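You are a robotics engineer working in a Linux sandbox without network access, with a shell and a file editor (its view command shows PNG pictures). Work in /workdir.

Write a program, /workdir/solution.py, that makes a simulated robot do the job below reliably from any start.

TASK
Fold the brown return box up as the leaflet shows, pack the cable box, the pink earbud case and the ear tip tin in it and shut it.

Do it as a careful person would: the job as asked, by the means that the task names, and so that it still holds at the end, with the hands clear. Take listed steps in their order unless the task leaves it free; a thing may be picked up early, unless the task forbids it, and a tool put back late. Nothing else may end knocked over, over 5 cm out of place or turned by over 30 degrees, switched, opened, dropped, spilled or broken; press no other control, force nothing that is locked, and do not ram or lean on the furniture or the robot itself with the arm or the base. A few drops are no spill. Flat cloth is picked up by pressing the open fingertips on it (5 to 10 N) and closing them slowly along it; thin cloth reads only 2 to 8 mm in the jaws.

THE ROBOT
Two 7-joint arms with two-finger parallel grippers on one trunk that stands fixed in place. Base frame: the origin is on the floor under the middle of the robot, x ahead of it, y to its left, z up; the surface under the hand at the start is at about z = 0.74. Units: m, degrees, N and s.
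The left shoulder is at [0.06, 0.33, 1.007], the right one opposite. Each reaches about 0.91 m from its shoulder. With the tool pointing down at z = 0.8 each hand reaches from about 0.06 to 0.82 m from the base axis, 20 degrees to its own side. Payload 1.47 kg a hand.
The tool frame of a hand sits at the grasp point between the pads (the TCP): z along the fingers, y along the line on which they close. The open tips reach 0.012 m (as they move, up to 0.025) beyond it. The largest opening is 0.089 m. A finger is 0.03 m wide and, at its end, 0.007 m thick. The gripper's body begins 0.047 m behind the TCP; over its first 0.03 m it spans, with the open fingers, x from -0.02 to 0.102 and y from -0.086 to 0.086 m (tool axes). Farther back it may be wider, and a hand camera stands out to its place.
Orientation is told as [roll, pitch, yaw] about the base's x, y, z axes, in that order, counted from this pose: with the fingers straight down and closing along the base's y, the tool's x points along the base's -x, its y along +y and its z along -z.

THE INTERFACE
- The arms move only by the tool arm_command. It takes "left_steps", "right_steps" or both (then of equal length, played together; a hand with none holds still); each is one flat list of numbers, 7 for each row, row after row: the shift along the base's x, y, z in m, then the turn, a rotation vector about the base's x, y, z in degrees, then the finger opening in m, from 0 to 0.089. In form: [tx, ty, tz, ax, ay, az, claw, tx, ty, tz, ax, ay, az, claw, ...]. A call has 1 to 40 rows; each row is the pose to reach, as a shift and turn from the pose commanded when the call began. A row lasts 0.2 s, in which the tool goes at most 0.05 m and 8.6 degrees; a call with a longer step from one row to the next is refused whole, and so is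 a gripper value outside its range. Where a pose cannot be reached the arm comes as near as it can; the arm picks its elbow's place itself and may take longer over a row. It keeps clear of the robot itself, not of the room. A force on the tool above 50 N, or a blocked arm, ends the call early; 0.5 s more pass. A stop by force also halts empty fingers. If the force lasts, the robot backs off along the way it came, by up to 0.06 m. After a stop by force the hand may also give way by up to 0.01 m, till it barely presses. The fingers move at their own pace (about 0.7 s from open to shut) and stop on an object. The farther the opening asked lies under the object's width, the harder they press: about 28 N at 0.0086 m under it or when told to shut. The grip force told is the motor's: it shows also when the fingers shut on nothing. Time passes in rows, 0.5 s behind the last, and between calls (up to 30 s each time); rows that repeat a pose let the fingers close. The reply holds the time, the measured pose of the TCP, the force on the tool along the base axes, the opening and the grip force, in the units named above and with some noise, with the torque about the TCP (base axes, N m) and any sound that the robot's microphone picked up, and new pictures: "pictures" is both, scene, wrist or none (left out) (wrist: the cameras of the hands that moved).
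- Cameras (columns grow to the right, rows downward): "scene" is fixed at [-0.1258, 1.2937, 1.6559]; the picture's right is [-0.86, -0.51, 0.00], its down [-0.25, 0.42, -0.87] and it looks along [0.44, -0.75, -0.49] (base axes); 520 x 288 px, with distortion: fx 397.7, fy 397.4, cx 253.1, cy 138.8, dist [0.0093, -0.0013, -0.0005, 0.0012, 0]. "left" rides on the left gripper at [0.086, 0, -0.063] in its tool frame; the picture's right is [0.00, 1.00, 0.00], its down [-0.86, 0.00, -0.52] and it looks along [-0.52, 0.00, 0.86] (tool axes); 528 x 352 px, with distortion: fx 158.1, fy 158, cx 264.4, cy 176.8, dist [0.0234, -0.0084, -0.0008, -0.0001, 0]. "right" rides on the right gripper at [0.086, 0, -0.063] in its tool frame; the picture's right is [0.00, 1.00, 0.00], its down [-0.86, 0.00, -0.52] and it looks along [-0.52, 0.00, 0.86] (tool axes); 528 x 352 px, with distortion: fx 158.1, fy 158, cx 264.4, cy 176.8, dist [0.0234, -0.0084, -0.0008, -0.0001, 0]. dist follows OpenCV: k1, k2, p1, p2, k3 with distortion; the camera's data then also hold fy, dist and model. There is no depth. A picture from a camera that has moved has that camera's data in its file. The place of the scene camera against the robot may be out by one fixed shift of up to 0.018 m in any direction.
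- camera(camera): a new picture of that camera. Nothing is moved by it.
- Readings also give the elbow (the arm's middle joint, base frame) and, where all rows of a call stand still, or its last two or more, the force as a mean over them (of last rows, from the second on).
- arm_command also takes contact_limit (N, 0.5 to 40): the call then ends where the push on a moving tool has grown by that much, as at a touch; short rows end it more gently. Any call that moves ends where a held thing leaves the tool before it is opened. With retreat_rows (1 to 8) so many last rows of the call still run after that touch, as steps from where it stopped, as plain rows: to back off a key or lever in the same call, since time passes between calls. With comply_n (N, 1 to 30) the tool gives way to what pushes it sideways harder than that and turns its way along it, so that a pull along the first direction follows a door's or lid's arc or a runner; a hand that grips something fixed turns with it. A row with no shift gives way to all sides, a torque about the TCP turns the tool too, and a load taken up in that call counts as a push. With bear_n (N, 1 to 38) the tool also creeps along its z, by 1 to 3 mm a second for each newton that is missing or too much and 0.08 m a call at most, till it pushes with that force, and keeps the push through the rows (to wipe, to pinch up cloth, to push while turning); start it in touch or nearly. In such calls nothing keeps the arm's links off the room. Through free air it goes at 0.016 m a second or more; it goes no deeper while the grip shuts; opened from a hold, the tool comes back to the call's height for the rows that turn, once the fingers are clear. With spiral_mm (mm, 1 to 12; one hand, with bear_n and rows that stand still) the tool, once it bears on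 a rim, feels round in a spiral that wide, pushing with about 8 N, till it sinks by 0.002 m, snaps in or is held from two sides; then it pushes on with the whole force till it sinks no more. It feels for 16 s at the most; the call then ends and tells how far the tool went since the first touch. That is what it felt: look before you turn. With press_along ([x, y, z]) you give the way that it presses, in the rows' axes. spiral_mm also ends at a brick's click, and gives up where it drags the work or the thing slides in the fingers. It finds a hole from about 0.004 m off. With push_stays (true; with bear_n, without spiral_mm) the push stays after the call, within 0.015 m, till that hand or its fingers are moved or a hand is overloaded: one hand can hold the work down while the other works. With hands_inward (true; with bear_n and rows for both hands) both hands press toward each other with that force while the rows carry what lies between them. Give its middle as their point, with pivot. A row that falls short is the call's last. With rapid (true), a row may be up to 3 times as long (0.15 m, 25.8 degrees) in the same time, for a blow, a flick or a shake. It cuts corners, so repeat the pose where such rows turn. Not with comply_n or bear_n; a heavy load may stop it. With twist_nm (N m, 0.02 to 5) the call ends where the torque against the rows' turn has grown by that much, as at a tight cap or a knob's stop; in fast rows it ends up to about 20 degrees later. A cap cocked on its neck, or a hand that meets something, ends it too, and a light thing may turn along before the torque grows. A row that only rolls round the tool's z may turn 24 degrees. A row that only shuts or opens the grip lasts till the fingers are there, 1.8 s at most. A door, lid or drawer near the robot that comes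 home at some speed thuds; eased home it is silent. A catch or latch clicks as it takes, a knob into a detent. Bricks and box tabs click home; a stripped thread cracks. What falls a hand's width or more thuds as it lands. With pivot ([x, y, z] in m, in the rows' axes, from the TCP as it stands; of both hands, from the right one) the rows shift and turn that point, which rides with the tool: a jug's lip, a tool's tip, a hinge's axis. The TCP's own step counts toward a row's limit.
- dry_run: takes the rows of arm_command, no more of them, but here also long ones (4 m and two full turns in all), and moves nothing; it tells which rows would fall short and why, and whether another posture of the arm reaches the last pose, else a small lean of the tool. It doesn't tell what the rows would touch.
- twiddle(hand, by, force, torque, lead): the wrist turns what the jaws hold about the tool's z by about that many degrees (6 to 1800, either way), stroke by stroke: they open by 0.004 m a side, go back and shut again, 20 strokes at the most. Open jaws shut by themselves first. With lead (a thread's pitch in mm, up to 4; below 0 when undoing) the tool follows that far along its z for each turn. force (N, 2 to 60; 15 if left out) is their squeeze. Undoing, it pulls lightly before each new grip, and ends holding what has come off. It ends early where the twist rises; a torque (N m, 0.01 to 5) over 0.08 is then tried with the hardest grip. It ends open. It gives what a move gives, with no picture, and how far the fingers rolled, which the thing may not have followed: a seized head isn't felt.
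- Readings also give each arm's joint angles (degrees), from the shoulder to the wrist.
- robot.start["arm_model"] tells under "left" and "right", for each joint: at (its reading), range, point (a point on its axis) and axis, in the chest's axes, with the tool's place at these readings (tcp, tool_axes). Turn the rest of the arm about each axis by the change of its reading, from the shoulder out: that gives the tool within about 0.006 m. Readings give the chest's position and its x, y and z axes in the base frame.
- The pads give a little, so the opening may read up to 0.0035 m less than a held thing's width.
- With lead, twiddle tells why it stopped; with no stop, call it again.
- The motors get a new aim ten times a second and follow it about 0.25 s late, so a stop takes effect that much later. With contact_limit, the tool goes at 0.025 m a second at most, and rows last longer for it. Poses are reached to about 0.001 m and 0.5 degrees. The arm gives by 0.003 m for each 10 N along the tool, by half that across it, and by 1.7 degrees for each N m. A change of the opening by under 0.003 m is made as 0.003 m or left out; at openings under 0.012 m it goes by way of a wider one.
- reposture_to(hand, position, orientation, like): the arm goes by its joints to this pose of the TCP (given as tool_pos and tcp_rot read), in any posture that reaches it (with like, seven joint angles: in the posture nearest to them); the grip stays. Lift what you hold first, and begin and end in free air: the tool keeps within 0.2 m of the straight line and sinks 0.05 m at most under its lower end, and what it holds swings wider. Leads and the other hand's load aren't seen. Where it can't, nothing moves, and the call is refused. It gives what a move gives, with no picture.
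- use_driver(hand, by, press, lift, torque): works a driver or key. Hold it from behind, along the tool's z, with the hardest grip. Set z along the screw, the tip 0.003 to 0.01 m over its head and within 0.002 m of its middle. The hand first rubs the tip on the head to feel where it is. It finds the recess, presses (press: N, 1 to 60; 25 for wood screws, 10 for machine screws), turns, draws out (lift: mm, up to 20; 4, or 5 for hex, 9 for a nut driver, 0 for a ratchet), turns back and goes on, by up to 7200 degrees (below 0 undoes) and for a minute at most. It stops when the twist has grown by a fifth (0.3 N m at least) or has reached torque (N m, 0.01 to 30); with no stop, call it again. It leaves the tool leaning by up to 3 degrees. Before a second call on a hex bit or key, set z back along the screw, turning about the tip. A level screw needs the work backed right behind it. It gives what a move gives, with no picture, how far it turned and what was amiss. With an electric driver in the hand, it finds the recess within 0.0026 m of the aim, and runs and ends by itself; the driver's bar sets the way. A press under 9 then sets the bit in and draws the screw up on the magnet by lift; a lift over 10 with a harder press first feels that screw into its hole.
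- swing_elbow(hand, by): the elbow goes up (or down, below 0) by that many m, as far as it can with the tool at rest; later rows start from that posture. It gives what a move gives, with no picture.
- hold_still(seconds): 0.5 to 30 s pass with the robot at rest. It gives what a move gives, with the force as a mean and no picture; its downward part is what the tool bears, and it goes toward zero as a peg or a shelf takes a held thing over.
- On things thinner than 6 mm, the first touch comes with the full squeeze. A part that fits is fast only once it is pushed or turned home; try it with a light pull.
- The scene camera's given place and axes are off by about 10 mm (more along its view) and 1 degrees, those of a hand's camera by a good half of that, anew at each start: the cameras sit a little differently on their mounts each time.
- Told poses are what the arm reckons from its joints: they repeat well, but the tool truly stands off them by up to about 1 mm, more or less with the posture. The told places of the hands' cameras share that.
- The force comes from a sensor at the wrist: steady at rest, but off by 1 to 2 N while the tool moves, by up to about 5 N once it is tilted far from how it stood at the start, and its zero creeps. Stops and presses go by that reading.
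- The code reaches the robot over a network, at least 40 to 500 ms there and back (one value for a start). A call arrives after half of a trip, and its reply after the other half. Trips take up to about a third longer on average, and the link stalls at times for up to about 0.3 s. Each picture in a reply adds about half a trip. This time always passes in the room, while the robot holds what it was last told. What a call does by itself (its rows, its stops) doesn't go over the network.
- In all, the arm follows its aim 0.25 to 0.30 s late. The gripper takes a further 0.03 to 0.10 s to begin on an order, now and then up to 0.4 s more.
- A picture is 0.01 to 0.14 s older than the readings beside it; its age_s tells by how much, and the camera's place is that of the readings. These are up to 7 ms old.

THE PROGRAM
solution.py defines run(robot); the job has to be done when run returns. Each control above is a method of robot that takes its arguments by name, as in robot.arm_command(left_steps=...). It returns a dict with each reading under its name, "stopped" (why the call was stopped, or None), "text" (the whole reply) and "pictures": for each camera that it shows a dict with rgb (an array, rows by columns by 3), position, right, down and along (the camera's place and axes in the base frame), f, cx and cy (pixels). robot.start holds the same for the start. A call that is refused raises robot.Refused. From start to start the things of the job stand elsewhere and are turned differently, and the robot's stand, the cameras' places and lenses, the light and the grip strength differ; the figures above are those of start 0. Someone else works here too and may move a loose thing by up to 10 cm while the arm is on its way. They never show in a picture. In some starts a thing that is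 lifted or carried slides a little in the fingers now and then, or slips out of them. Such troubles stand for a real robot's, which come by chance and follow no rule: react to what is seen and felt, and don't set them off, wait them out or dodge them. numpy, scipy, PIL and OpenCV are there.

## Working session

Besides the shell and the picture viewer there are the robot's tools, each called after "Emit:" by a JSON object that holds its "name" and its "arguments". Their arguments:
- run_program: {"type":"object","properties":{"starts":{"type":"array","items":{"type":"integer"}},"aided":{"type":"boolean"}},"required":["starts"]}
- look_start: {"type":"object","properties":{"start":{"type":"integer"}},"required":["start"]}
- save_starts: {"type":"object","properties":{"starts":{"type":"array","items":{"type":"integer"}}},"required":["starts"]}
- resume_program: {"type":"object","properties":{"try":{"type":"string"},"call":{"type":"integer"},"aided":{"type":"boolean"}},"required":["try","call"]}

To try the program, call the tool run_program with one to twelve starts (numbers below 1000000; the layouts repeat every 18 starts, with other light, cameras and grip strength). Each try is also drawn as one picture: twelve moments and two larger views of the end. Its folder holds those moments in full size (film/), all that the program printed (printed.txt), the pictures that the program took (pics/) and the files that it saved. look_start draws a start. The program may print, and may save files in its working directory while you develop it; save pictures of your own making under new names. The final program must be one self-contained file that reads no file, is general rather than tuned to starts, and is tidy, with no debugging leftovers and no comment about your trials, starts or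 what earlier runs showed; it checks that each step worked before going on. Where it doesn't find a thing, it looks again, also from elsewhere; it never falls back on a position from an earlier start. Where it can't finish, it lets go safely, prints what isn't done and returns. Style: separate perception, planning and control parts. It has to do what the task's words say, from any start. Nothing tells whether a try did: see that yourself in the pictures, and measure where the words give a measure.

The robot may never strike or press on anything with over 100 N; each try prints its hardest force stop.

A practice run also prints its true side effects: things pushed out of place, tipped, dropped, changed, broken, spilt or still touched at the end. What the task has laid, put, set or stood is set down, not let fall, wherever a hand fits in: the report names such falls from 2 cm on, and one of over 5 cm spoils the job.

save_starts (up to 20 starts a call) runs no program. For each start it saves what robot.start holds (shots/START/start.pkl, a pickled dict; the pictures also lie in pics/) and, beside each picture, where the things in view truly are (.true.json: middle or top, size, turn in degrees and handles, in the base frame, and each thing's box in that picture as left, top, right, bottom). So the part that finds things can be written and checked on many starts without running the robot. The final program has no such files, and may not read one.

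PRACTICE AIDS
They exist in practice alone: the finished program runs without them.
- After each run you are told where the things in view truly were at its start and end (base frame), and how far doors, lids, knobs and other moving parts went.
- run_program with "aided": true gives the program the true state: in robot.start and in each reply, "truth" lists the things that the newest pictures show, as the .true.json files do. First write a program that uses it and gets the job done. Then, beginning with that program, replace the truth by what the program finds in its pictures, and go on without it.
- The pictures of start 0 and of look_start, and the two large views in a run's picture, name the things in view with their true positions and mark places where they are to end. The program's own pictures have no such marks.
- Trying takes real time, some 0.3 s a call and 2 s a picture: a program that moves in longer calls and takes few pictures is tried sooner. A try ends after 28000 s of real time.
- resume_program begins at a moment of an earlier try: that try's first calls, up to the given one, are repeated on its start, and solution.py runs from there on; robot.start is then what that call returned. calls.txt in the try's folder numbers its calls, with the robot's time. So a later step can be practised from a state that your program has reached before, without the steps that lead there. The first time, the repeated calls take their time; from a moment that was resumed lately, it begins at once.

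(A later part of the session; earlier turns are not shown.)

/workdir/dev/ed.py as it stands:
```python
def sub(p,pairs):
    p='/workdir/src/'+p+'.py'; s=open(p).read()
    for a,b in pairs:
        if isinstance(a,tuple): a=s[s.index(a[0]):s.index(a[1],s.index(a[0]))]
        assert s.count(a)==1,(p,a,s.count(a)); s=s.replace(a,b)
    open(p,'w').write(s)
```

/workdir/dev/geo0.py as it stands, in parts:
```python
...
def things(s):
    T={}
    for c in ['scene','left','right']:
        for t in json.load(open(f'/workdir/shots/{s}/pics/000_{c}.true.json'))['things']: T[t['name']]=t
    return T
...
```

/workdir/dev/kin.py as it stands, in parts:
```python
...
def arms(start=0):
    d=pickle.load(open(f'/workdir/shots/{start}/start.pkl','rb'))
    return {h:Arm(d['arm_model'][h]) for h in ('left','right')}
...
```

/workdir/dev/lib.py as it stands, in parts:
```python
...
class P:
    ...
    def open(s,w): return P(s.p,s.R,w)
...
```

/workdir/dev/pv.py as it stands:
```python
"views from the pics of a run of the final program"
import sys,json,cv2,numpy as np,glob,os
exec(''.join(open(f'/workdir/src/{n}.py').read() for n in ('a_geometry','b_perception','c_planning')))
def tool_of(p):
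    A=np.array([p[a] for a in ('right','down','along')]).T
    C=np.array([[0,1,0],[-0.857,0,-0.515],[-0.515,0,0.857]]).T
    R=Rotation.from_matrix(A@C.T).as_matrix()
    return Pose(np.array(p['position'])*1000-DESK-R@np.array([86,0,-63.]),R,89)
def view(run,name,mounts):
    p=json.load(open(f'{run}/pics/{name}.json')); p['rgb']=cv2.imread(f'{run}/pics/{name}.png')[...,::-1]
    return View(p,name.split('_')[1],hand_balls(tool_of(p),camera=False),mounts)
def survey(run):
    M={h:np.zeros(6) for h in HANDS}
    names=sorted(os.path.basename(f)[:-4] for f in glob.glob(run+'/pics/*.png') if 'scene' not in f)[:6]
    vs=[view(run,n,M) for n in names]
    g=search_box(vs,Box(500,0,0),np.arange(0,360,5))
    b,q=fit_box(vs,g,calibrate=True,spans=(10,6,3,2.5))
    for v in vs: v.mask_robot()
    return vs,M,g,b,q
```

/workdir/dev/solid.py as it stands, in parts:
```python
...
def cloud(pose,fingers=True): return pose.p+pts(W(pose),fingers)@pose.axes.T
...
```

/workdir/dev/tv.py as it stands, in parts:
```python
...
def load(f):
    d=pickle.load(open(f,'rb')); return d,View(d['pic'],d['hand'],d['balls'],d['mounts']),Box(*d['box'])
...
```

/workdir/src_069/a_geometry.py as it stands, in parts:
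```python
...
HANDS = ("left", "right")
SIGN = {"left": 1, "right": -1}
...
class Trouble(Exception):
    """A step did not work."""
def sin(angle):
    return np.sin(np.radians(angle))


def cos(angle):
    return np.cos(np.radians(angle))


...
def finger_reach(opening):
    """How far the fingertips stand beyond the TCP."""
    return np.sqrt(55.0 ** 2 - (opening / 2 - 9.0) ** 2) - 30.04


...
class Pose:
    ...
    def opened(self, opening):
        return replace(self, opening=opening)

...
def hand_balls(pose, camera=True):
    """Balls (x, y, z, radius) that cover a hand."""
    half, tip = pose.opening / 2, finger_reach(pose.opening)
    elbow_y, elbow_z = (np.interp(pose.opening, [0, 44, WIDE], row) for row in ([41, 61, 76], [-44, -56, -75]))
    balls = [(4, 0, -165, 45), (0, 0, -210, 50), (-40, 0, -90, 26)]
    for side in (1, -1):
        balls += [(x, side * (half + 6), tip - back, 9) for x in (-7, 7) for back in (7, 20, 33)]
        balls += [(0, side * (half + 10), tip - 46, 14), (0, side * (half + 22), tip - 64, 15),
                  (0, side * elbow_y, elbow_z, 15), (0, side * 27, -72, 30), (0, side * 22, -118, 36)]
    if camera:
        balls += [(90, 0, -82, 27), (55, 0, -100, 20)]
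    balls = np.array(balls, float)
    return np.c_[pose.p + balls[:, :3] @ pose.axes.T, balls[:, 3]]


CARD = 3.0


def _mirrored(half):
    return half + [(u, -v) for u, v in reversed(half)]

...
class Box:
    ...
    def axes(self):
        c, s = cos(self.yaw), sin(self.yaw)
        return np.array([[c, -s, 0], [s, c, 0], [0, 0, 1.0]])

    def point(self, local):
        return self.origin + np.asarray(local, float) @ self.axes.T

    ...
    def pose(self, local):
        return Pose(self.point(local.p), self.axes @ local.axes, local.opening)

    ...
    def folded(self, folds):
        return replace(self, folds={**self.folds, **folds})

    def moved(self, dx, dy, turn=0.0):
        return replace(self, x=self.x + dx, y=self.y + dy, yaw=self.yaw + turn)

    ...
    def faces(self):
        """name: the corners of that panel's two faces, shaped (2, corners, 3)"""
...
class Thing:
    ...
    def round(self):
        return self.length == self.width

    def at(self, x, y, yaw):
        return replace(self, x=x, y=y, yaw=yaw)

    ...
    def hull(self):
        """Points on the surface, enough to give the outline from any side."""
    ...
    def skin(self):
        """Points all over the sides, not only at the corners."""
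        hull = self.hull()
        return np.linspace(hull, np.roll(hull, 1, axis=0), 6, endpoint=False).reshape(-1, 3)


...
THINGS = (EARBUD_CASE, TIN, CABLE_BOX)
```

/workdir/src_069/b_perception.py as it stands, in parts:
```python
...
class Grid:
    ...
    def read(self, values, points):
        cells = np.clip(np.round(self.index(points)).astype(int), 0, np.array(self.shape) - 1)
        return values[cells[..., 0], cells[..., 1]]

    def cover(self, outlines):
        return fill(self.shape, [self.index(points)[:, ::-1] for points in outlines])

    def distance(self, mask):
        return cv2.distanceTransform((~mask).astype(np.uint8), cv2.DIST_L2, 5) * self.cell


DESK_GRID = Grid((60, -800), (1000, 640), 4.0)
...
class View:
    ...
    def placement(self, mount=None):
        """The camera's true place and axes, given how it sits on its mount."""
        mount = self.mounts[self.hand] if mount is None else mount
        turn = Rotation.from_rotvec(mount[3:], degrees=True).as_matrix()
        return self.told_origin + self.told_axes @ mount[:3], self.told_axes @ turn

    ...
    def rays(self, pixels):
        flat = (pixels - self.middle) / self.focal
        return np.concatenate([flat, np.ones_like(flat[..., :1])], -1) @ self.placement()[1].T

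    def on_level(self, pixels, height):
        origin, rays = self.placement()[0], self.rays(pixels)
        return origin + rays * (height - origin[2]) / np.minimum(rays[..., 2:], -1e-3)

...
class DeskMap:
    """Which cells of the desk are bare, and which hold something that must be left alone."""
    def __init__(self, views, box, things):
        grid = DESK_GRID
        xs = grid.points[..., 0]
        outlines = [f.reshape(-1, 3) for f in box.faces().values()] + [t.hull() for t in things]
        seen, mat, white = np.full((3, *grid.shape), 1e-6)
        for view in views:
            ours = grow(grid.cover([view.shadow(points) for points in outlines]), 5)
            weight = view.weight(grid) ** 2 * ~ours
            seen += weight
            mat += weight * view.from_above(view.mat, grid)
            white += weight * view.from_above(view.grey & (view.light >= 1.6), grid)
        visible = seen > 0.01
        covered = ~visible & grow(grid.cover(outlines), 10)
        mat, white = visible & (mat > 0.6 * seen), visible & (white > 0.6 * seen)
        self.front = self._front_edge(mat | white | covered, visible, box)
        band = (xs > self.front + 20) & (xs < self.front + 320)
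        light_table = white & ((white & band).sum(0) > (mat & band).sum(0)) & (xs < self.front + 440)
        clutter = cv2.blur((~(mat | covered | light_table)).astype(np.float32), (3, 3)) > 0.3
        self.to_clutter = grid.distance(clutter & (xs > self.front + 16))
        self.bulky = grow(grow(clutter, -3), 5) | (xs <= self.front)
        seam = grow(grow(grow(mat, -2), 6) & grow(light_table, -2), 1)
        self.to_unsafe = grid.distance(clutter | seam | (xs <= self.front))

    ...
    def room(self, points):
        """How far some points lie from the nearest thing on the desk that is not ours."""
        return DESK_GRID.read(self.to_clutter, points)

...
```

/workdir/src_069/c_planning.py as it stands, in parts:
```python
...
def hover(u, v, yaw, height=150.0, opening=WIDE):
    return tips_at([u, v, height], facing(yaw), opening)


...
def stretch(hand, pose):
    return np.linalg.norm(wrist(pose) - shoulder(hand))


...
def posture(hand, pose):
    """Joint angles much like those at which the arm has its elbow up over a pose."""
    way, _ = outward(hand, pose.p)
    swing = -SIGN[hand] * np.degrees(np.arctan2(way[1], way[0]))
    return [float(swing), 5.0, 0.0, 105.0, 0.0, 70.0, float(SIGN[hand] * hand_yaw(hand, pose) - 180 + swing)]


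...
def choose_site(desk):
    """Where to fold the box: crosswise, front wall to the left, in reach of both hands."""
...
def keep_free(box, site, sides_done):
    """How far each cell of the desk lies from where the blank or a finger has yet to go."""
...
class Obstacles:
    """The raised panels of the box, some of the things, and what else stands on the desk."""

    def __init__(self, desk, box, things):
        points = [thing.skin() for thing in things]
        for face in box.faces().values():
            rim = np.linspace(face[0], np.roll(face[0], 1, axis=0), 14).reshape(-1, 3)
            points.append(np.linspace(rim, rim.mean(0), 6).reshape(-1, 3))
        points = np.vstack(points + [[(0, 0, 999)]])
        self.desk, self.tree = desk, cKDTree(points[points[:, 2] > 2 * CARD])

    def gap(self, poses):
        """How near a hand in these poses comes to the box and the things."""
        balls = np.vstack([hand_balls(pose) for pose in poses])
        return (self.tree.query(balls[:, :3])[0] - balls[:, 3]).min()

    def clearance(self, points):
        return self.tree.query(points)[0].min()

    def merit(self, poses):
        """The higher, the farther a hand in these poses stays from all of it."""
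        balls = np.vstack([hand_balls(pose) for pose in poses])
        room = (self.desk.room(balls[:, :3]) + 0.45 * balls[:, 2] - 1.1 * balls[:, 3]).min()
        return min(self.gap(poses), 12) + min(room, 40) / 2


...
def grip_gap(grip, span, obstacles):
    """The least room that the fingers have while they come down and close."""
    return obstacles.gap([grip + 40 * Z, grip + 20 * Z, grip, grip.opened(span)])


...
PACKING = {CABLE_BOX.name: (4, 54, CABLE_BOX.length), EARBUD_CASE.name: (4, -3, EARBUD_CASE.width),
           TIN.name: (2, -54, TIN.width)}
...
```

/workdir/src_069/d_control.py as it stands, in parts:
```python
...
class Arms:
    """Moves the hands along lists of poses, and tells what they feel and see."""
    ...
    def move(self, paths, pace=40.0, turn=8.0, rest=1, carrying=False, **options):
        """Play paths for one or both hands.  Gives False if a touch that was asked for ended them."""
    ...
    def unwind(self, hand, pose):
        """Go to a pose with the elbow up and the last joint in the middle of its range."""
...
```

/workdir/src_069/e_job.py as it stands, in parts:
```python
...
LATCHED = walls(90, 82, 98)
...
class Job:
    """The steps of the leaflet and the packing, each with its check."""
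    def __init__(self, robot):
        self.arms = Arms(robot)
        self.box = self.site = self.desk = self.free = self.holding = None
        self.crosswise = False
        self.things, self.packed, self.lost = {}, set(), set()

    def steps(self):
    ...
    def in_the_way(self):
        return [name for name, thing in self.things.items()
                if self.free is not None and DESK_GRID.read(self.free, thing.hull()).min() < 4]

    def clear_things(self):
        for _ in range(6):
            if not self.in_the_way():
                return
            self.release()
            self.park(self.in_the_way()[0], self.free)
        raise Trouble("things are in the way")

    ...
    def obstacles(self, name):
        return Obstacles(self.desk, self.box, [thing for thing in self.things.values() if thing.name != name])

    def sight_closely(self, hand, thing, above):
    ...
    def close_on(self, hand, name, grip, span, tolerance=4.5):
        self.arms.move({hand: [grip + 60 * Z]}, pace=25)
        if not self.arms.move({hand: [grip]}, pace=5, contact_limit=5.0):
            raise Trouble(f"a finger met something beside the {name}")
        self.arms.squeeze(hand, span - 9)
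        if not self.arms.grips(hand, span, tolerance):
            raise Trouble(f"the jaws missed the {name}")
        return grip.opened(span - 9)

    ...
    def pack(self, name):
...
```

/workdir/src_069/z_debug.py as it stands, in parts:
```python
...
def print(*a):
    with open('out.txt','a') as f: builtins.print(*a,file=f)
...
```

View /workdir/v/f.png

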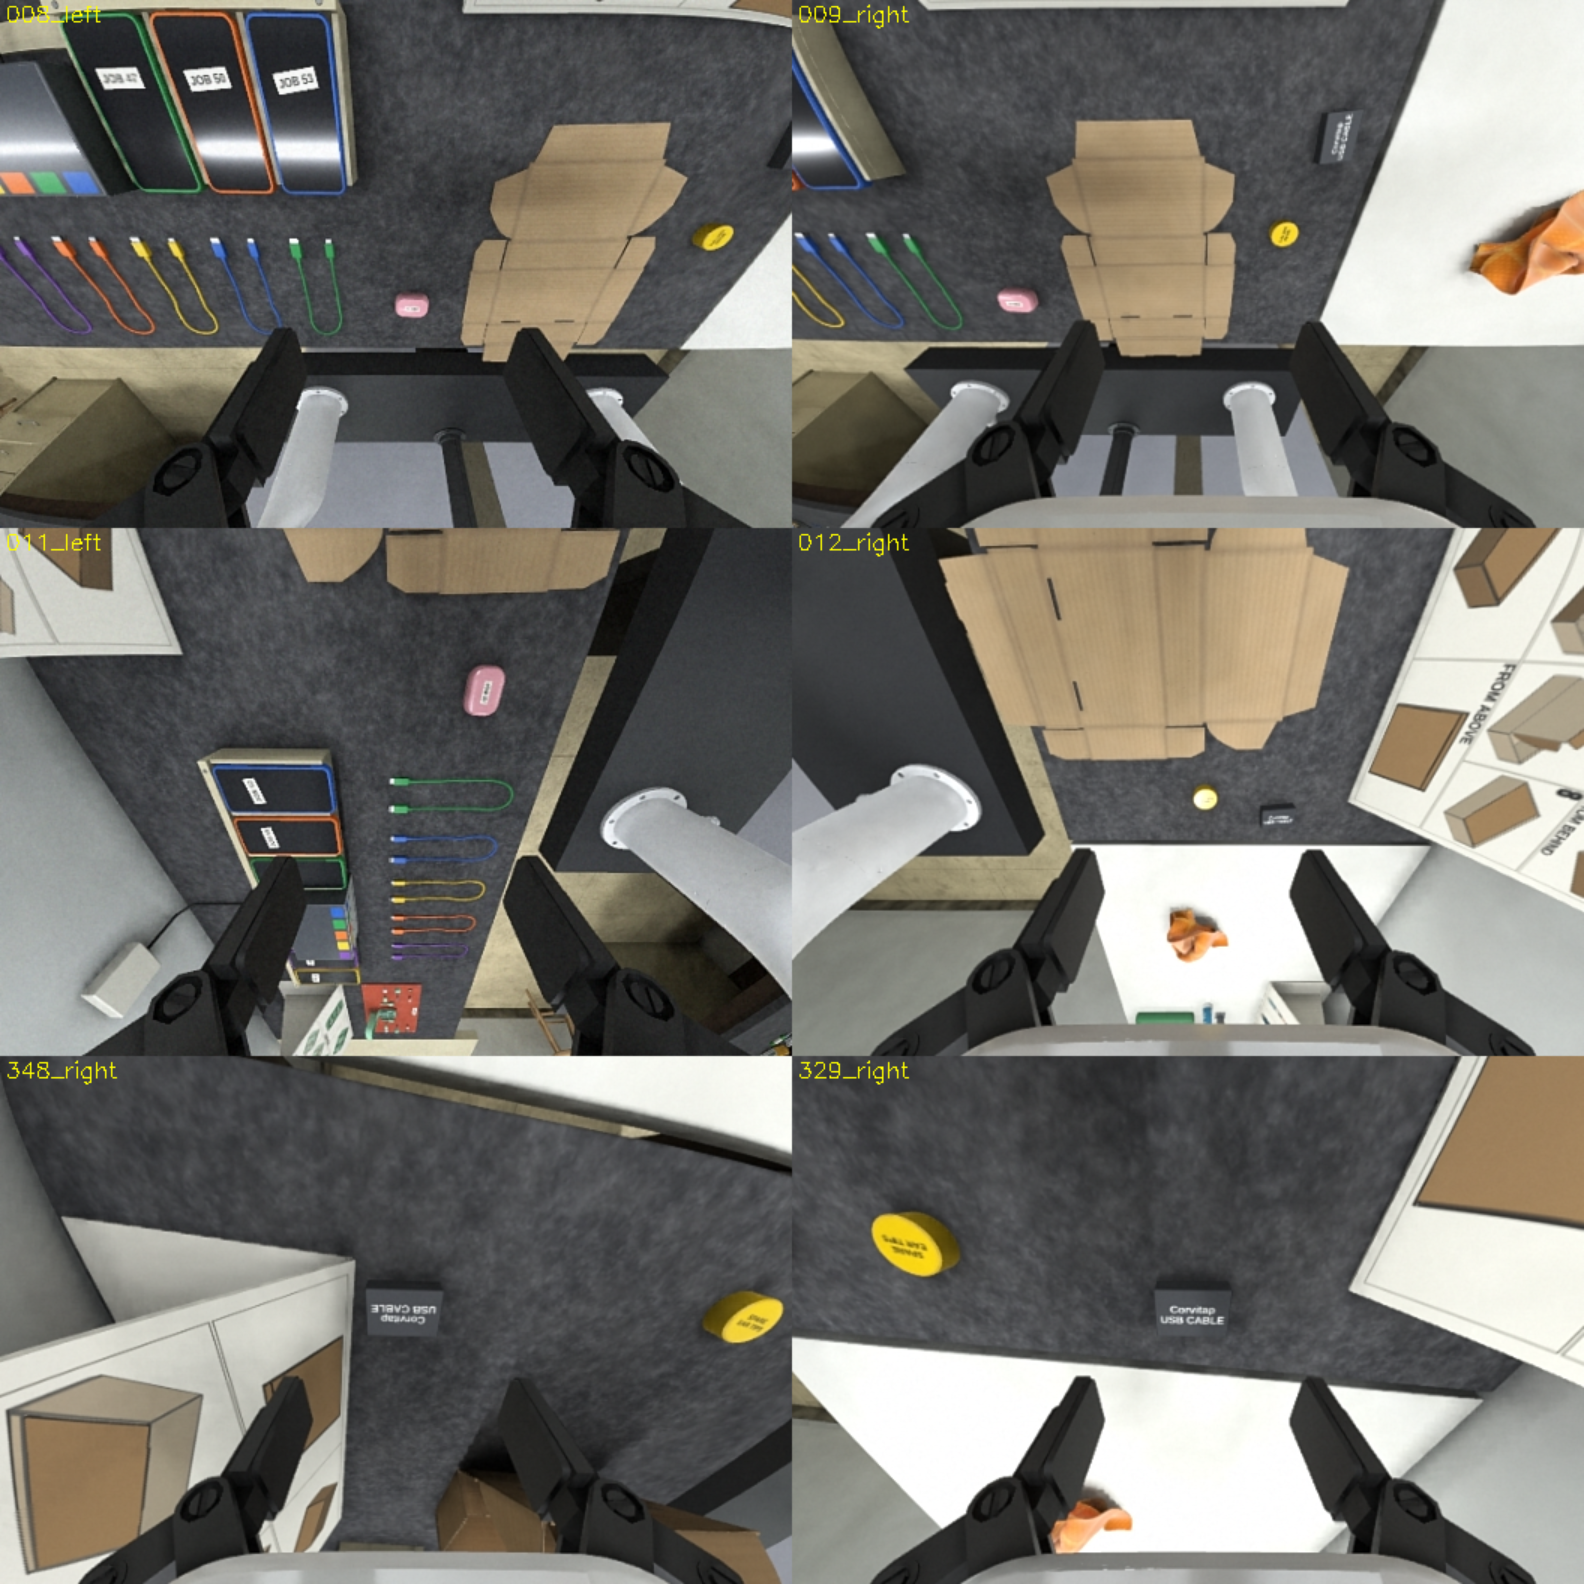

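```bash
cd /workdir && cat > dev/t71.py <<'EOF'
exec(open('/workdir/dev/pv.py').read())
run='runs/070_start47015'
vs,M,g,b,q=survey(run)
def und(name,px):
    p=json.load(open(f'{run}/pics/{name}.json')); K=np.array([[p['f'],0,p['cx']],[0,p['fy'],p['cy']],[0,0,1]])
    return cv2.undistortPoints(np.array(px,np.float32)[:,None],K,np.array(p['dist']),P=K)[:,0]
for name,pts in (('348_right',[(354,207),(200,253),(0,312)]),('329_right',[(1351-792,236),(1470-792,285),(1583-792,330)]),('012_right',[(1350-792,273),(1470-792,330),(1583-792,382)])):
    v=view(run,name,M); px=und(name,np.array(pts)/1.5)
    c=v.on_level(px[:1],3)[0]; o=v.placement()[0]; r=v.rays(px)
    P=o+r*((c[1]-o[1])/r[:,1])[:,None]
    print(name,P.round(),np.degrees(np.arctan2(P[-1,2]-P[0,2],P[-1,0]-P[0,0])))
EOF
python3 dev/t71.py; cat dev/flow.py | head -120
```

```text
348_right [[ 748. -327.    3.]
 [ 796. -327.   87.]
 [ 819. -327.  126.]] 60.016563586474966
329_right [[ 753. -333.    3.]
 [ 787. -333.   61.]
 [ 811. -333.   93.]] 57.108356840524905
012_right [[ 753. -331.    3.]
 [ 824. -331.  132.]
 [ 871. -331.  204.]] 59.677439254084696
"flow check with a perfect robot and stubbed vision: hand-hand gaps, reach, time"
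import sys,pickle,glob,json,inspect,collections; sys.path.insert(0,'/workdir/dev')
exec(''.join(open(f'/workdir/src/{n}.py').read() for n in ('a_geometry','b_perception','c_planning','d_control','e_job')))
import mock, solid
class R(mock.Robot):
    def camera(s,camera): s.t+=.3; return {'pictures':{camera:None}}
class V:
    def stray_card(s,b): return 0
Arms.view=lambda s,h,p:V()
Arms.twisted=lambda s,h:False
Arms.grips=lambda s,*a:True
Arms.wait=lambda s,t:None
Arms.feel_desk=lambda s,h,p:(s.move({h:[p]}),0.5)[1]
Arms.set_down=lambda s,h,p,depth=8:(s.move({h:[p]}),0.0)[1]
find_thing=lambda v,t,*a,**k:t
def locate_box(v,b,d):
    if J.step.startswith('fold the') and 'ears' in J.step and J.swept>=2: b=b.folded({list(c[0])[0]:90 for c in d})
    return b,1
es0=ear_sweep
def ear_sweep(*a): J.swept+=1; return es0(*a)
Job.pinch_walls=lambda s:True
ce=Job.curl_edge
def curl(s,h,c,top=40):
    s.arms.force=lambda hand:s.box.axes@c.way*9+30*Z; return ce(s,h,c,top)
Job.curl_edge=curl
send0=Arms._send; W=collections.defaultdict(lambda:[999,0,999,999,None,None,None,None,999,None,0,None]); SEEN={}
def send(s,rows,o):
    w=J.step
    for row in rows:
        P={**s.aim,**row}; a,b=(hand_balls(P[h]) for h in HANDS)
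        g=(np.linalg.norm(a[:,None,:3]-b[:,:3],axis=-1)-a[:,None,3]-b[:,3]).min(); x=W[w]
        if g<25: g=solid.gap(*P.values())
        who=next(f.function for f in inspect.stack(0)[1:] if f.function not in ('move','go','go_both','send'))
        if g<x[0]: x[0]=g; x[4]=(K,who)
        for h in row:
            if row[h].p[2]<130:
                k=repr(J.box)
                if k not in SEEN: q=solid.panel_points(J.box); SEEN[k]=q[q[:,2]>8][::5]
                q=SEEN[k]; q=q[np.linalg.norm(q-row[h].p,axis=1)<150]
                if len(q):
                    g=solid.sdf(row[h],q,False).min()
                    if g<x[8]: x[8]=g; x[9]=(K,h[0],who)
            way,_=outward(h,row[h].p); roll=SIGN[h]*hand_yaw(h,row[h])-180-SIGN[h]*np.degrees(np.arctan2(way[1],way[0]))
            if abs(roll)>abs(x[10]): x[10]=roll; x[11]=(K,h[0],who)
        for h in row:
            d=stretch(h,row[h])
            if d>x[1]: x[1]=d; x[5]=(K,h[0])
            if d<x[2]: x[2]=d; x[6]=(K,h[0])
            if wrist(row[h])[0]<x[3]: x[3]=wrist(row[h])[0]; x[7]=K
    return send0(s,rows,o)
Arms._send=send
for K in (map(int,sys.argv[1:]) if sys.argv[1:] else range(18)):
    r=R(K); r.r.update({h+'_grasp_force':0 for h in HANDS}); J=Job(r); J.arms.force=lambda h:30*Z; T={t['name']:t for t in r.r['truth']}; b=T['brown return box']
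    J.box=Box(b['centre'][0]*1000,b['centre'][1]*1000,b['yaw']+90)
    try: J.things={t.name:t.at(T[n]['centre'][0]*1000,T[n]['centre'][1]*1000,T[n]['yaw']) for t,n in zip(THINGS,('pink earbud case','ear tip tin','cable box'))}
    except KeyError: print(K,'no truth'); continue
    D=DeskMap.__new__(DeskMap); D.front={0:348,1:348,16:340,5:296,8:300,9:300,3:252,6:248,7:248}.get(K,220); P=DESK_GRID.points
    cl=(P[...,0]>D.front+480)|(P[...,1]>350)|(P[...,1]<-520); D.to_clutter=DESK_GRID.distance(cl); D.to_unsafe=DESK_GRID.distance(cl|(P[...,0]<D.front)); J.desk=D
    J.site=choose_site(D); J.free=keep_free(J.box,J.site,False); J.step='x'
    for h in HANDS: J.arms.unwind(h,hover(480,200*SIGN[h],90*SIGN[h],270))
    for n,f in J.steps()[1:]:
        J.step=n; J.swept=0; f()
    J.withdraw(); print(K,r.n,round(r.t),end='; ')
print()
for k,x in W.items(): print(f'{k:24s} gap {x[0]:.0f} {x[4]}  max {x[1]:.0f} {x[5]}  min {x[2]:.0f} {x[6]} x {x[3]:.0f} {x[7]} box {x[8]:.0f} {x[9]} roll {x[10]:.0f} {x[11]}'.replace("'",''))
```

```bash
cd /workdir && cat dev/mock.py | head -60; cat dev/solid.py | head -40; python3 - <<'EOF'
import json,glob
for s in range(200,218):
    out={}
    for f in glob.glob(f'/workdir/shots/{s}/pics/*.true.json')+glob.glob(f'/workdir/shots/{s}/*.true.json'):
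        d=json.load(open(f)); d=d if isinstance(d,list) else d.get('things',d)
        for t in d:
            if t['name'] in('green narrow plug','duster'): out[t['name']]=[round(1000*x) for x in t.get('centre',t.get('middle'))[:2]]
    print(s%18,out)
EOF
nproc
```

```text
"syntax/limit check: runs solution.py on a robot that follows perfectly"
import sys,pickle,json,glob,runpy,os,copy,numpy as np
from scipy.spatial.transform import Rotation as Rot
R0=np.diag([-1.,1,-1])
class Robot:
    class Refused(Exception): pass
    def __init__(s,k=12):
        s.start=pickle.load(open(f'/workdir/shots/{k}/start.pkl','rb')); s.r=dict(s.start); s.t=0; s.n=0
        T={}
        for f in glob.glob(f'/workdir/shots/{k}/pics/*.true.json'):
            j=json.load(open(f)); T.update({t['name']:t for t in (j['things'] if isinstance(j,dict) else j)})
        s.r['truth']=s.start['truth']=list(T.values()); s.r['text']=''; s.r['stopped']=None
    def out(s,dt): s.t+=dt; s.n+=1; s.r['time_s']=s.t; return dict(s.r)
    def arm_command(s,**k):
        for h in ('left','right'):
            if h+'_steps' not in k: continue
            a=np.array(k[h+'_steps']).reshape(-1,7); assert 1<=len(a)<=40
            b=np.vstack([np.zeros(7),a]); assert np.linalg.norm(np.diff(b[:,:3],axis=0),axis=1).max()<=.05
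            R=Rot.from_rotvec(b[:,3:6],degrees=True); assert np.degrees((R[1:]*R[:-1].inv()).magnitude()).max()<=24
            s.r[h+'_tool_pos']=list(np.array(s.r[h+'_tool_pos'])+a[-1,:3]); s.r[h+'_opening']=a[-1,6]
            s.r[h+'_tcp_rot']=list((R[-1]*Rot.from_euler('xyz',s.r[h+'_tcp_rot'],degrees=True)).as_euler('xyz',degrees=True))
        return s.out(len(a)*.2+.7)
    def camera(s,camera): return s.out(.3)
    def hold_still(s,seconds): return s.out(seconds)
    def dry_run(s,**k): return s.out(.2)
    def reposture_to(s,hand,position,orientation,like=None): s.r[hand+'_tool_pos']=position; s.r[hand+'_tcp_rot']=orientation; return s.out(3)
if __name__=='__main__':
    os.chdir('/tmp'); r=Robot(); runpy.run_path('/workdir/solution.py')['run'](r); print('mock ok',r.n,'calls',round(r.t),'s')
"measured hand as boxes; gaps to the other hand and to panels"
import numpy as np, functools
def _reach(w): return np.sqrt(55.0**2-(w/2-9.0)**2)-30.04
@functools.lru_cache(None)
def boxes(w,fingers=True):
    half=w/2; tip=_reach(w); B=[]
    cy=np.interp(w,[0,44,89],[52,72,87]); cz=np.interp(w,[0,44,89],[-36,-48.6,-68])
    for s in (1,-1):
        def add(x0,x1,y0,y1,z0,z1): B.append(((x0,min(s*y0,s*y1),z0),(x1,max(s*y0,s*y1),z1)))
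        if fingers:
            add(-15,15,half,half+7,tip-7,tip); add(-15,15,half,half+13,tip-40,tip-7)
        add(-13,13,half,half+18,tip-50,tip-42); add(-13,13,half,half+27,tip-66,tip-54)
        for t in np.linspace(0,1,5):
            y=(half+27)*(1-t)+cy*t; z=(tip-57)*(1-t)+cz*t; add(-12,12,y-12,y,z-14,z)
        for t in np.linspace(0,1,4)[1:]:
            y=cy*(1-t)+52*t; z=cz*(1-t)+(-92)*t; add(-12,12,y-12,y,z-14,z)
    B+=[((-27,-52,-75),(29,52,-46)),((-38,-52,-161),(38,52,-75)),((-60,-12,-124),(-27,30,-76)),((68,-22,-94),(85,22,-66)),((85,-22,-90),(100,22,-56)),((98,-22,-80),(116,22,-50)),((36,-15,-125),(58,15,-102)),((58,-15,-110),(80,15,-88)),((-40,-40,-290),(40,40,-161)),((-12,30,-174),(12,56,-156))]
    return np.array(B,float)
@functools.lru_cache(None)
def pts(w,fingers=True):
    P=[]
    for lo,hi in boxes(w,fingers):
        g=np.stack(np.meshgrid(*[np.linspace(a,b,max(2,int((b-a)/7)+1)) for a,b in zip(lo,hi)],indexing='ij'),-1).reshape(-1,3)
        on=((g==lo)|(g==hi)).sum(1)>=2; P.append(g[on])
    return np.vstack(P)
def W(p): return int(round(np.clip(p.opening,0,89)/2)*2) if p.opening<88 else 89
def sdf(pose,P,fingers=True):
    L=(P-pose.p)@pose.axes; B=boxes(W(pose),fingers); c=B.mean(1); h=(B[:,1]-B[:,0])/2
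    q=abs(L[:,None]-c)-h; return (np.linalg.norm(np.maximum(q,0),axis=-1)+np.minimum(q.max(-1),0)).min(1)
def cloud(pose,fingers=True): return pose.p+pts(W(pose),fingers)@pose.axes.T
def gap(a,b):
    if np.linalg.norm(a.p-b.p)>420: return 150
    return min(sdf(a,cloud(b)).min(),sdf(b,cloud(a)).min(),150)
def panel_points(box,names=None):
    P=[]
    for n,f in box.faces().items():
        if names and n not in names: continue
        for k in (0,1):
            rim=np.linspace(f[k],np.roll(f[k],1,axis=0),30).reshape(-1,3); P.append(np.linspace(rim,rim.mean(0),4).reshape(-1,3))
    return np.vstack(P)
2 {'duster': [433, -566]}
3 {}
4 {}
5 {}
6 {}
7 {}
8 {}
9 {}
10 {'green narrow plug': [529, 358]}
11 {}
12 {}
13 {'green narrow plug': [479, 358]}
14 {}
15 {}
16 {}
17 {'green narrow plug': [479, 258]}
0 {'green narrow plug': [579, 408]}
1 {}
2
```

```bash
cd /workdir && cat >> dev/t71.py <<'EOF'
for name,pts,z in (('008_left',[(354,185),(354,20)],0),('009_right',[(903-792,176)],0),('011_left',[(331,751-528),(216,749-528),(181,654-528)],0)):
    v=view(run,name,M); print(name,v.on_level(und(name,np.array(pts)/1.5),z).round())
v=view(run,'011_left',M); px=und('011_left',np.array([(331,751-528),(199,761-528),(334,762-528)])/1.5); c=v.on_level(px[:1],0)[0]; o=v.placement()[0]; r=v.rays(px); print((o+r*((c[1]-o[1])/r[:,1])[:,None]).round())
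EOF
python3 dev/t71.py | tail -9
cat > dev/moved.py <<'EOF'
"moved.py [n]: things displaced by up to 10 cm; true clearance of the hand to leaflet and phone rack while fetching"
import sys,pickle,os,copy,collections; sys.path.insert(0,'/workdir/dev')
exec(open('/workdir/dev/pv.py').read()); exec(''.join(open(f'/workdir/src/{n}.py').read() for n in ('d_control','e_job')))
import mock, solid
PLUG={47010:(529,308),47011:(479,358),47012:(429,358),47013:(579,458),47014:(579,308),47015:(479,258),47016:(579,408),47017:(579,408),47018:(429,408),47019:(479,308),47020:(429,258),47021:(529,258)}
def surveyed(s):
    f=f'/tmp/survey{s}.pkl'
    if not os.path.exists(f):
        vs,M,g,b,q=survey(f'/workdir/runs/070_start{s}'); pickle.dump((vs,b,[find_thing(vs,t) for t in THINGS]),open(f,'wb'))
    vs,b,T=pickle.load(open(f,'rb')); return b,T,DeskMap(vs,b,T)
S={s:surveyed(s) for s in PLUG}
def true_gap(P,plug):
    px,py=plug; n=np.array([-sin(60),0,cos(60)])
    d=(P-[px+269,0,3])@n; side=np.maximum(py-590-P[:,1],P[:,1]-(py-140)); g1=np.where(side>0,np.hypot(np.maximum(d,0),side),d)
    top=20+(P[:,0]-px-90)*.33
    q=np.c_[np.maximum(px+88-P[:,0],P[:,0]-px-262),py-58-P[:,1],P[:,2]-top]; g2=np.linalg.norm(np.maximum(q,0),axis=1)+np.minimum(q.max(1),0)
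    return g1.min(),g2.min()
class R(mock.Robot):
    def camera(s,camera): s.t+=.3; return {'pictures':{camera:None}}
Arms.view=lambda s,h,p:None; Arms.twisted=lambda s,h:False; Arms.grips=lambda s,*a:True; Arms.wait=lambda s,t:None
Arms.set_down=lambda s,h,p,depth=8:(s.move({h:[p]}),0.0)[1]
find_thing=lambda v,t,*a,**k:t; locate_box=lambda v,b,d:(b,1)
send0=Arms._send; LOG=[]
def send(s,rows,o):
    for row in rows:
        for h,p in row.items():
            if p.p[2]<200:
                P=solid.cloud(p)[::3]; LOG.append((*true_gap(P,plug),stretch(h,p),abs(posture(h,p)[6]),'contact_limit' in o))
    return send0(s,rows,o)
Arms._send=send
park0=Job.park
def park(s,*a): PARKS.append(a[0]); return park0(s,*a)
Job.park=park; PARKS=[]
def job(b,T,D):
    r=R(12); r.r.update({h+'_grasp_force':0 for h in HANDS}); J=Job(r); J.box,J.things,J.desk=b,{t.name:t for t in T},D
    J.site=choose_site(D); J.free=keep_free(b,J.site,False)
    for h in HANDS: J.arms.unwind(h,hover(430,300*SIGN[h],180,180))
    return J
def displaced(t,J,rng):
    outl=DESK_GRID.distance(DESK_GRID.cover([f[0] for f in J.box.faces().values() if f[0][:,2].min()<25]+[o.hull() for o in J.things.values() if o is not t]))
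    for _ in range(99):
        a,d=rng.uniform(0,360),rng.uniform(50,100); n=t.at(t.x+d*cos(a),t.y+d*sin(a),t.yaw)
        if min(true_gap(n.hull(),plug))>3 and DESK_GRID.read(outl,n.hull()).min()>3 and n.x>J.desk.front+25: return n
    return t
N=int(sys.argv[1]) if sys.argv[1:] else 6; bad=collections.Counter(); n=collections.Counter()
FOLDED={'left side':90,'right side':90,**{f'{s} {e} ear':90 for s in HANDS for e in('front','back')},**LATCHED,'back wall':38,'left wing':90,'right wing':90,'flap':55}
def note(kind,s,t):
    L=np.array(LOG); n[kind]+=1; bad[kind+' parks']+=len(PARKS)
    if len(L)==0: return
    g=L[:,:2].min(0); what=[w for w,c in(('leaflet',g[0]<1),('rack',g[1]<1),('reach',L[:,2].max()>700),('roll',L[:,3].max()>172)) if c]
    for w in what: bad[kind+' '+w]+=1
    if what and len(sys.argv)>2: print(kind,s,t.name,round(t.x),round(t.y),round(t.yaw),'gap',g.round(),'fast',L[L[:,4]==0,:2].min(0).round(),'reach',L[:,2].max().round(),'roll',L[:,3].max().round(),PARKS)
for s,(b,T,D) in S.items():
    plug=PLUG[s]; rng=np.random.default_rng(s); J0=job(b,T,D); first=J0.in_the_way(); LOG.clear(); PARKS.clear(); J0.clear_things(); note('plain-first',s,T[0])
    print(s,'site',J0.site.x,J0.site.y,end='; ') if len(sys.argv)>3 else 0
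    for name in first:
        for k in range(N):
            J=job(b,T,D); t=J.things[name]=displaced(J.things[name],J,rng); LOG.clear(); PARKS.clear(); J.clear_things(); note('first',s,t)
    for name in PACKING:
        for k in range(N+1):
            J=job(J0.site.folded(FOLDED),list(J0.things.values()),D); J.free=None; t=J.things[name]
            if k: t=J.things[name]=displaced(t,J,rng)
            LOG.clear(); PARKS.clear()
            try: J.pack(name)
            except Trouble as e: bad['trouble']+=1; print(s,t,e)
            note('pack' if k else 'plain-pack',s,t)
print(dict(n),dict(bad))
EOF
time python3 dev/moved.py 8 v s
```

```text
008_left [[573. 211.   0.]
 [736. 197.   0.]]
009_right [[577. 215.   0.]]
011_left [[580. 211.   0.]
 [749. 210.   0.]
 [747.  89.   0.]]
[[580. 211.   0.]
 [742. 211.  45.]
 [566. 211.  43.]]
47010 site 505 25; pack 47010 earbud case 754 -330 -105 gap [ 36. 178.] fast [ 36. 178.] reach 713.0 roll 75.0 ['earbud case']
47011 site 505 25; 47012 site 475 25; 47013 site 513.0 25; 47014 site 513.0 25; 47015 site 505 -5; 47016 site 513.0 25; 47017 site 513.0 25; 47018 site 480 25; 47019 site 505 25; pack 47019 cable box 703 -302 150 gap [ -5. 167.] fast [ -5. 167.] reach 664.0 roll 122.0 []
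pack 47019 cable box 562 -220 150 gap [ 28. 167.] fast [ 28. 167.] reach 743.0 roll 57.0 ['cable box']
47020 site 475 0; 47021 site 505 10; pack 47021 earbud case 731 -312 169 gap [ -5. 113.] fast [ -5. 113.] reach 690.0 roll 61.0 []
{'plain-first': 12, 'first': 160, 'plain-pack': 36, 'pack': 288} {'plain-first parks': 20, 'first parks': 247, 'plain-pack parks': 0, 'pack parks': 15, 'pack reach': 2, 'pack leaflet': 2}
real	7m22.126s
user	7m20.155s
sys	0m12.202s
```

```bash
cd /workdir && cat dev/ed.py && grep -n "to_clutter\|\.room(\|Obstacles(" src/*.py | grep -v z_debug && python3 - <<'EOF'
exec(open('dev/ed.py').read())
sub('a_geometry',[('''    return np.c_[pose.p + balls[:, :3] @ pose.axes.T, balls[:, 3]]
''','''    return np.c_[pose.p + balls[:, :3] @ pose.axes.T, balls[:, 3]]


def fingertips(pose):
    """Points within the ends of both fingers."""
    y, z = pose.opening / 2 + 6, finger_reach(pose.opening) - 7
    return pose.p + np.array([(x, side * y, z) for x in (-7, 7) for side in (1, -1)]) @ pose.axes.T
''')])
sub('b_perception',[('''        self.to_clutter = grid.distance(clutter & (xs > self.front + 16))
''','''        on_desk = clutter & (xs > self.front + 16)
        self.to_clutter = grid.distance(on_desk) - grid.distance(~on_desk)
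'''),('''"""How far some points lie from the nearest thing on the desk that is not ours."""''','''"""How far some points lie from the nearest thing on the desk that is not ours; below zero within it."""''')])
sub('c_planning',[('''    """The raised panels of the box, some of the things, and what else stands on the desk."""

    def __init__(self, desk, box, things):
        points = [thing.skin() for thing in things]
''','''    """The raised panels of the box, some of the things, what else stands on the desk, and what has been felt."""

    def __init__(self, desk, box, things, felt=()):
        points = [thing.skin() for thing in things] + list(felt)
'''),
('''    def merit(self, poses):
        """The higher, the farther a hand in these poses stays from all of it."""
        balls = np.vstack([hand_balls(pose) for pose in poses])
        room = (self.desk.room(balls[:, :3]) + 0.45 * balls[:, 2] - 1.1 * balls[:, 3]).min()
        return min(self.gap(poses), 12) + min(room, 40) / 2
''','''    def room(self, poses):
        """How near it comes to what else stands on the desk, which is taken to lean back like the leaflet."""
        balls = np.vstack([hand_balls(pose) for pose in poses])
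        return (self.desk.room(balls[:, :3]) + 0.5 * balls[:, 2] - 1.1 * balls[:, 3]).min()

    def merit(self, poses):
        """The higher, the farther a hand in these poses stays from all of it."""
        return min(self.gap(poses), 12) + min(self.room(poses), 40) / 2
'''),
('''    return obstacles.gap([grip + 40 * Z, grip + 20 * Z, grip, grip.opened(span)])
''','''    return min(obstacles.gap([grip + 40 * Z, grip + 20 * Z, grip, grip.opened(span)]), obstacles.room([grip]) / 2)
''')])
sub('e_job',[('''        self.things, self.packed, self.lost = {}, set(), set()
''','''        self.things, self.packed, self.lost, self.bumps = {}, set(), set(), []
'''),
('''        return Obstacles(self.desk, self.box, [thing for thing in self.things.values() if thing.name != name])
''','''        """What to keep clear of when gripping a thing, including what the fingers have met where it lies now."""
        felt = [points for foot, points in self.bumps if np.linalg.norm(foot - self.things[name].foot) < 15]
        return Obstacles(self.desk, self.box, [thing for thing in self.things.values() if thing.name != name], felt)
'''),
('''            raise Trouble(f"a finger met something beside the {name}")
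''','''            self.bumps.append((self.things[name].foot, fingertips(self.arms.pose(hand))))
            raise Trouble(f"a finger met something beside the {name}")
''')])
EOF
python3 - <<'EOF'
s=open('/workdir/dev/moved.py').read()
head,tail=s.split("for s,(b,T,D) in S.items():",1)
open('/workdir/dev/moved_lib.py','w').write(head)
open('/workdir/dev/near.py','w').write('''"near.py n v: things put right beside the leaflet, the rack or under the lid at packing time"
exec(open('/workdir/dev/moved_lib.py').read())
kinds=os.environ.get('KINDS','leaflet,rack,lid').split(',')
for s,(b,T,D) in S.items():
    if s%2!=int(os.environ.get('HALF',s%2)): continue
    plug=PLUG[s]; rng=np.random.default_rng(s); J0=job(b,T,D); J0.clear_things(); print(s,J0.site.x,J0.site.y,end='; ')
    for kind in kinds:
        for k in range(N):
            J=job(J0.site.folded(FOLDED),list(J0.things.values()),D); J.free=None; name=list(PACKING)[k%3]; t=J.things[name]
            outl=DESK_GRID.distance(DESK_GRID.cover([f[0] for f in J.box.faces().values() if f[0][:,2].min()<25]+[o.hull() for o in J.things.values() if o is not t]))
            for _ in range(999):
                if kind=='leaflet': n_=t.at(plug[0]+269-rng.uniform(20,70),rng.uniform(plug[1]-620,plug[1]-120),rng.uniform(0,360))
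                elif kind=='rack': n_=t.at(plug[0]+rng.uniform(0,240),plug[1]-58-rng.uniform(20,60),rng.uniform(0,360))
                else: n_=t.at(*J.box.point([rng.uniform(130,260),rng.uniform(-130,130),0])[:2],rng.uniform(0,360))
                if min(true_gap(n_.hull(),plug))>3 and DESK_GRID.read(outl,n_.hull()).min()>3 and n_.x<800: break
            t=J.things[name]=n_; LOG.clear(); PARKS.clear()
            try: J.pack(name)
            except Trouble as e: bad['trouble']+=1; print(s,t,e)
            note(kind,s,t)
print(dict(n),dict(bad))
''')
EOF
(HALF=0 python3 dev/near.py 6 v > /tmp/n0.txt 2>&1 & HALF=1 python3 dev/near.py 6 v > /tmp/n1.txt 2>&1; wait); cat /tmp/n0.txt /tmp/n1.txt
```

```text
def sub(p,pairs):
    p='/workdir/src/'+p+'.py'; s=open(p).read()
    for a,b in pairs:
        if isinstance(a,tuple): a=s[s.index(a[0]):s.index(a[1],s.index(a[0]))]
        assert s.count(a)==1,(p,a,s.count(a)); s=s.replace(a,b)
    open(p,'w').write(s)
src/b_perception.py:441:        self.to_clutter = grid.distance(clutter & (xs > self.front + 16))
src/b_perception.py:460:        return DESK_GRID.read(self.to_clutter, points)
src/c_planning.py:292:        left_end = desk.room(site.point([(-170, -95, 0), (-170, 95, 0), (-212, 0, 0)])).min()
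src/c_planning.py:293:        far_side = desk.room(site.point([(u, 187, 0) for u in (-90, 0, 90)])).min()
src/c_planning.py:294:        flap_edge = desk.room(site.point([(274, 0, 0)]))[0]
src/c_planning.py:353:                  (90 - desk.to_clutter) / 30]
src/c_planning.py:386:        room = (self.desk.room(balls[:, :3]) + 0.45 * balls[:, 2] - 1.1 * balls[:, 3]).min()
src/e_job.py:495:        return Obstacles(self.desk, self.box, [thing for thing in self.things.values() if thing.name != name])
src/e_job.py:556:        self.put(hand, name, way_across(hand, grip, there, Obstacles(self.desk, self.box, [])), there, span)
47010 505 25; rack 47010 cable box 757 190 158 gap [34. -3.] fast [34.  0.] reach 615.0 roll 96.0 ['cable box']
rack 47010 cable box 735 191 299 gap [31. 12.] fast [31. 12.] reach 708.0 roll 62.0 ['cable box']
lid 47010 earbud case 600 -144 178 gap [-11. 142.] fast [-11. 142.] reach 781.0 roll 59.0 ['earbud case']
47012 475 25; leaflet 47012 cable box 660 156 262 gap [-32.  64.] fast [-31.  70.] reach 645.0 roll 35.0 []
leaflet 47012 earbud case 651 55 101 gap [-0. 10.] fast [ 5. 10.] reach 671.0 roll 159.0 ['earbud case']
leaflet 47012 ear tip tin 668 -184 189 gap [-21. 203.] fast [-21. 203.] reach 670.0 roll 155.0 []
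47014 513.0 25; leaflet 47014 earbud case 798 -17 237 gap [ 17. 203.] fast [ 20. 203.] reach 724.0 roll 57.0 ['earbud case']
rack 47014 cable box 744 192 147 gap [83.  0.] fast [83.  7.] reach 616.0 roll 110.0 ['cable box']
rack 47014 earbud case 768 193 310 gap [59. -2.] fast [59. -2.] reach 652.0 roll 71.0 ['earbud case']
lid 47014 ear tip tin 609 -143 103 gap [ 77. 194.] fast [ 77. 194.] reach 772.0 roll 155.0 ['ear tip tin']
47016 513.0 25; leaflet 47016 cable box 787 9 119 gap [27. 44.] fast [31. 48.] reach 722.0 roll 55.0 ['cable box']
47018 480 25; leaflet 47018 ear tip tin 661 -210 4 gap [-25. 203.] fast [-25. 203.] reach 661.0 roll 44.0 []
rack 47018 earbud case 663 292 126 gap [-3.  5.] fast [-3.  5.] reach 626.0 roll 86.0 []
rack 47018 earbud case 502 327 154 gap [114.  -6.] fast [114.  -2.] reach 562.0 roll 66.0 []
lid 47018 cable box 370 -169 186 gap [ 80. 203.] fast [ 80. 203.] reach 612.0 roll 196.0 ['cable box']
47020 475 0; leaflet 47020 earbud case 667 -227 97 gap [ -2. 110.] fast [  4. 110.] reach 659.0 roll 87.0 []
{'leaflet': 36, 'rack': 36, 'lid': 36} {'leaflet parks': 22, 'rack parks': 8, 'rack rack': 4, 'rack reach': 1, 'lid parks': 31, 'lid leaflet': 1, 'lid reach': 2, 'leaflet leaflet': 5, 'leaflet reach': 2, 'rack leaflet': 1, 'lid roll': 1}
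47011 505 25; leaflet 47011 earbud case 703 128 310 gap [  1. 114.] fast [  1. 114.] reach 694.0 roll 71.0 []
rack 47011 cable box 675 251 79 gap [ 4. -3.] fast [4. 1.] reach 641.0 roll 33.0 []
47013 513.0 25; leaflet 47013 cable box 797 12 25 gap [ 32. 121.] fast [ 33. 121.] reach 744.0 roll 57.0 ['cable box']
47015 505 -5; leaflet 47015 cable box 715 -344 283 gap [ 23. 149.] fast [ 23. 149.] reach 675.0 roll 195.0 []
leaflet 47015 cable box 706 -171 304 gap [-12. 150.] fast [-12. 150.] reach 685.0 roll 160.0 []
rack 47015 earbud case 593 165 311 gap [108.  -7.] fast [111.  -4.] reach 598.0 roll 122.0 ['earbud case']
rack 47015 earbud case 632 163 221 gap [54. -3.] fast [54.  3.] reach 618.0 roll 69.0 []
47017 513.0 25; leaflet 47017 earbud case 798 37 104 gap [34. 75.] fast [34. 75.] reach 719.0 roll 72.0 ['earbud case']
leaflet 47017 cable box 790 24 25 gap [38. 76.] fast [39. 76.] reach 733.0 roll 57.0 ['cable box']
rack 47017 cable box 660 316 73 gap [104.  -9.] fast [104.  -6.] reach 628.0 roll 33.0 []
47019 505 25; leaflet 47019 earbud case 680 -221 194 gap [ -2. 134.] fast [ -2. 134.] reach 683.0 roll 59.0 []
rack 47019 earbud case 702 212 172 gap [  6. -10.] fast [ 6. -6.] reach 673.0 roll 72.0 []
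lid 47019 ear tip tin 571 -165 318 gap [ -0. 181.] fast [ -0. 181.] reach 683.0 roll 72.0 ['ear tip tin']
47021 505 10; leaflet 47021 cable box 728 -237 297 gap [ -1. 140.] fast [  3. 140.] reach 694.0 roll 36.0 []
rack 47021 cable box 655 155 311 gap [85. -4.] fast [85.  5.] reach 641.0 roll 61.0 []
{'leaflet': 36, 'rack': 36, 'lid': 36} {'leaflet parks': 20, 'leaflet leaflet': 4, 'rack parks': 8, 'rack rack': 6, 'lid parks': 30, 'leaflet reach': 3, 'leaflet roll': 1, 'lid leaflet': 1}
```

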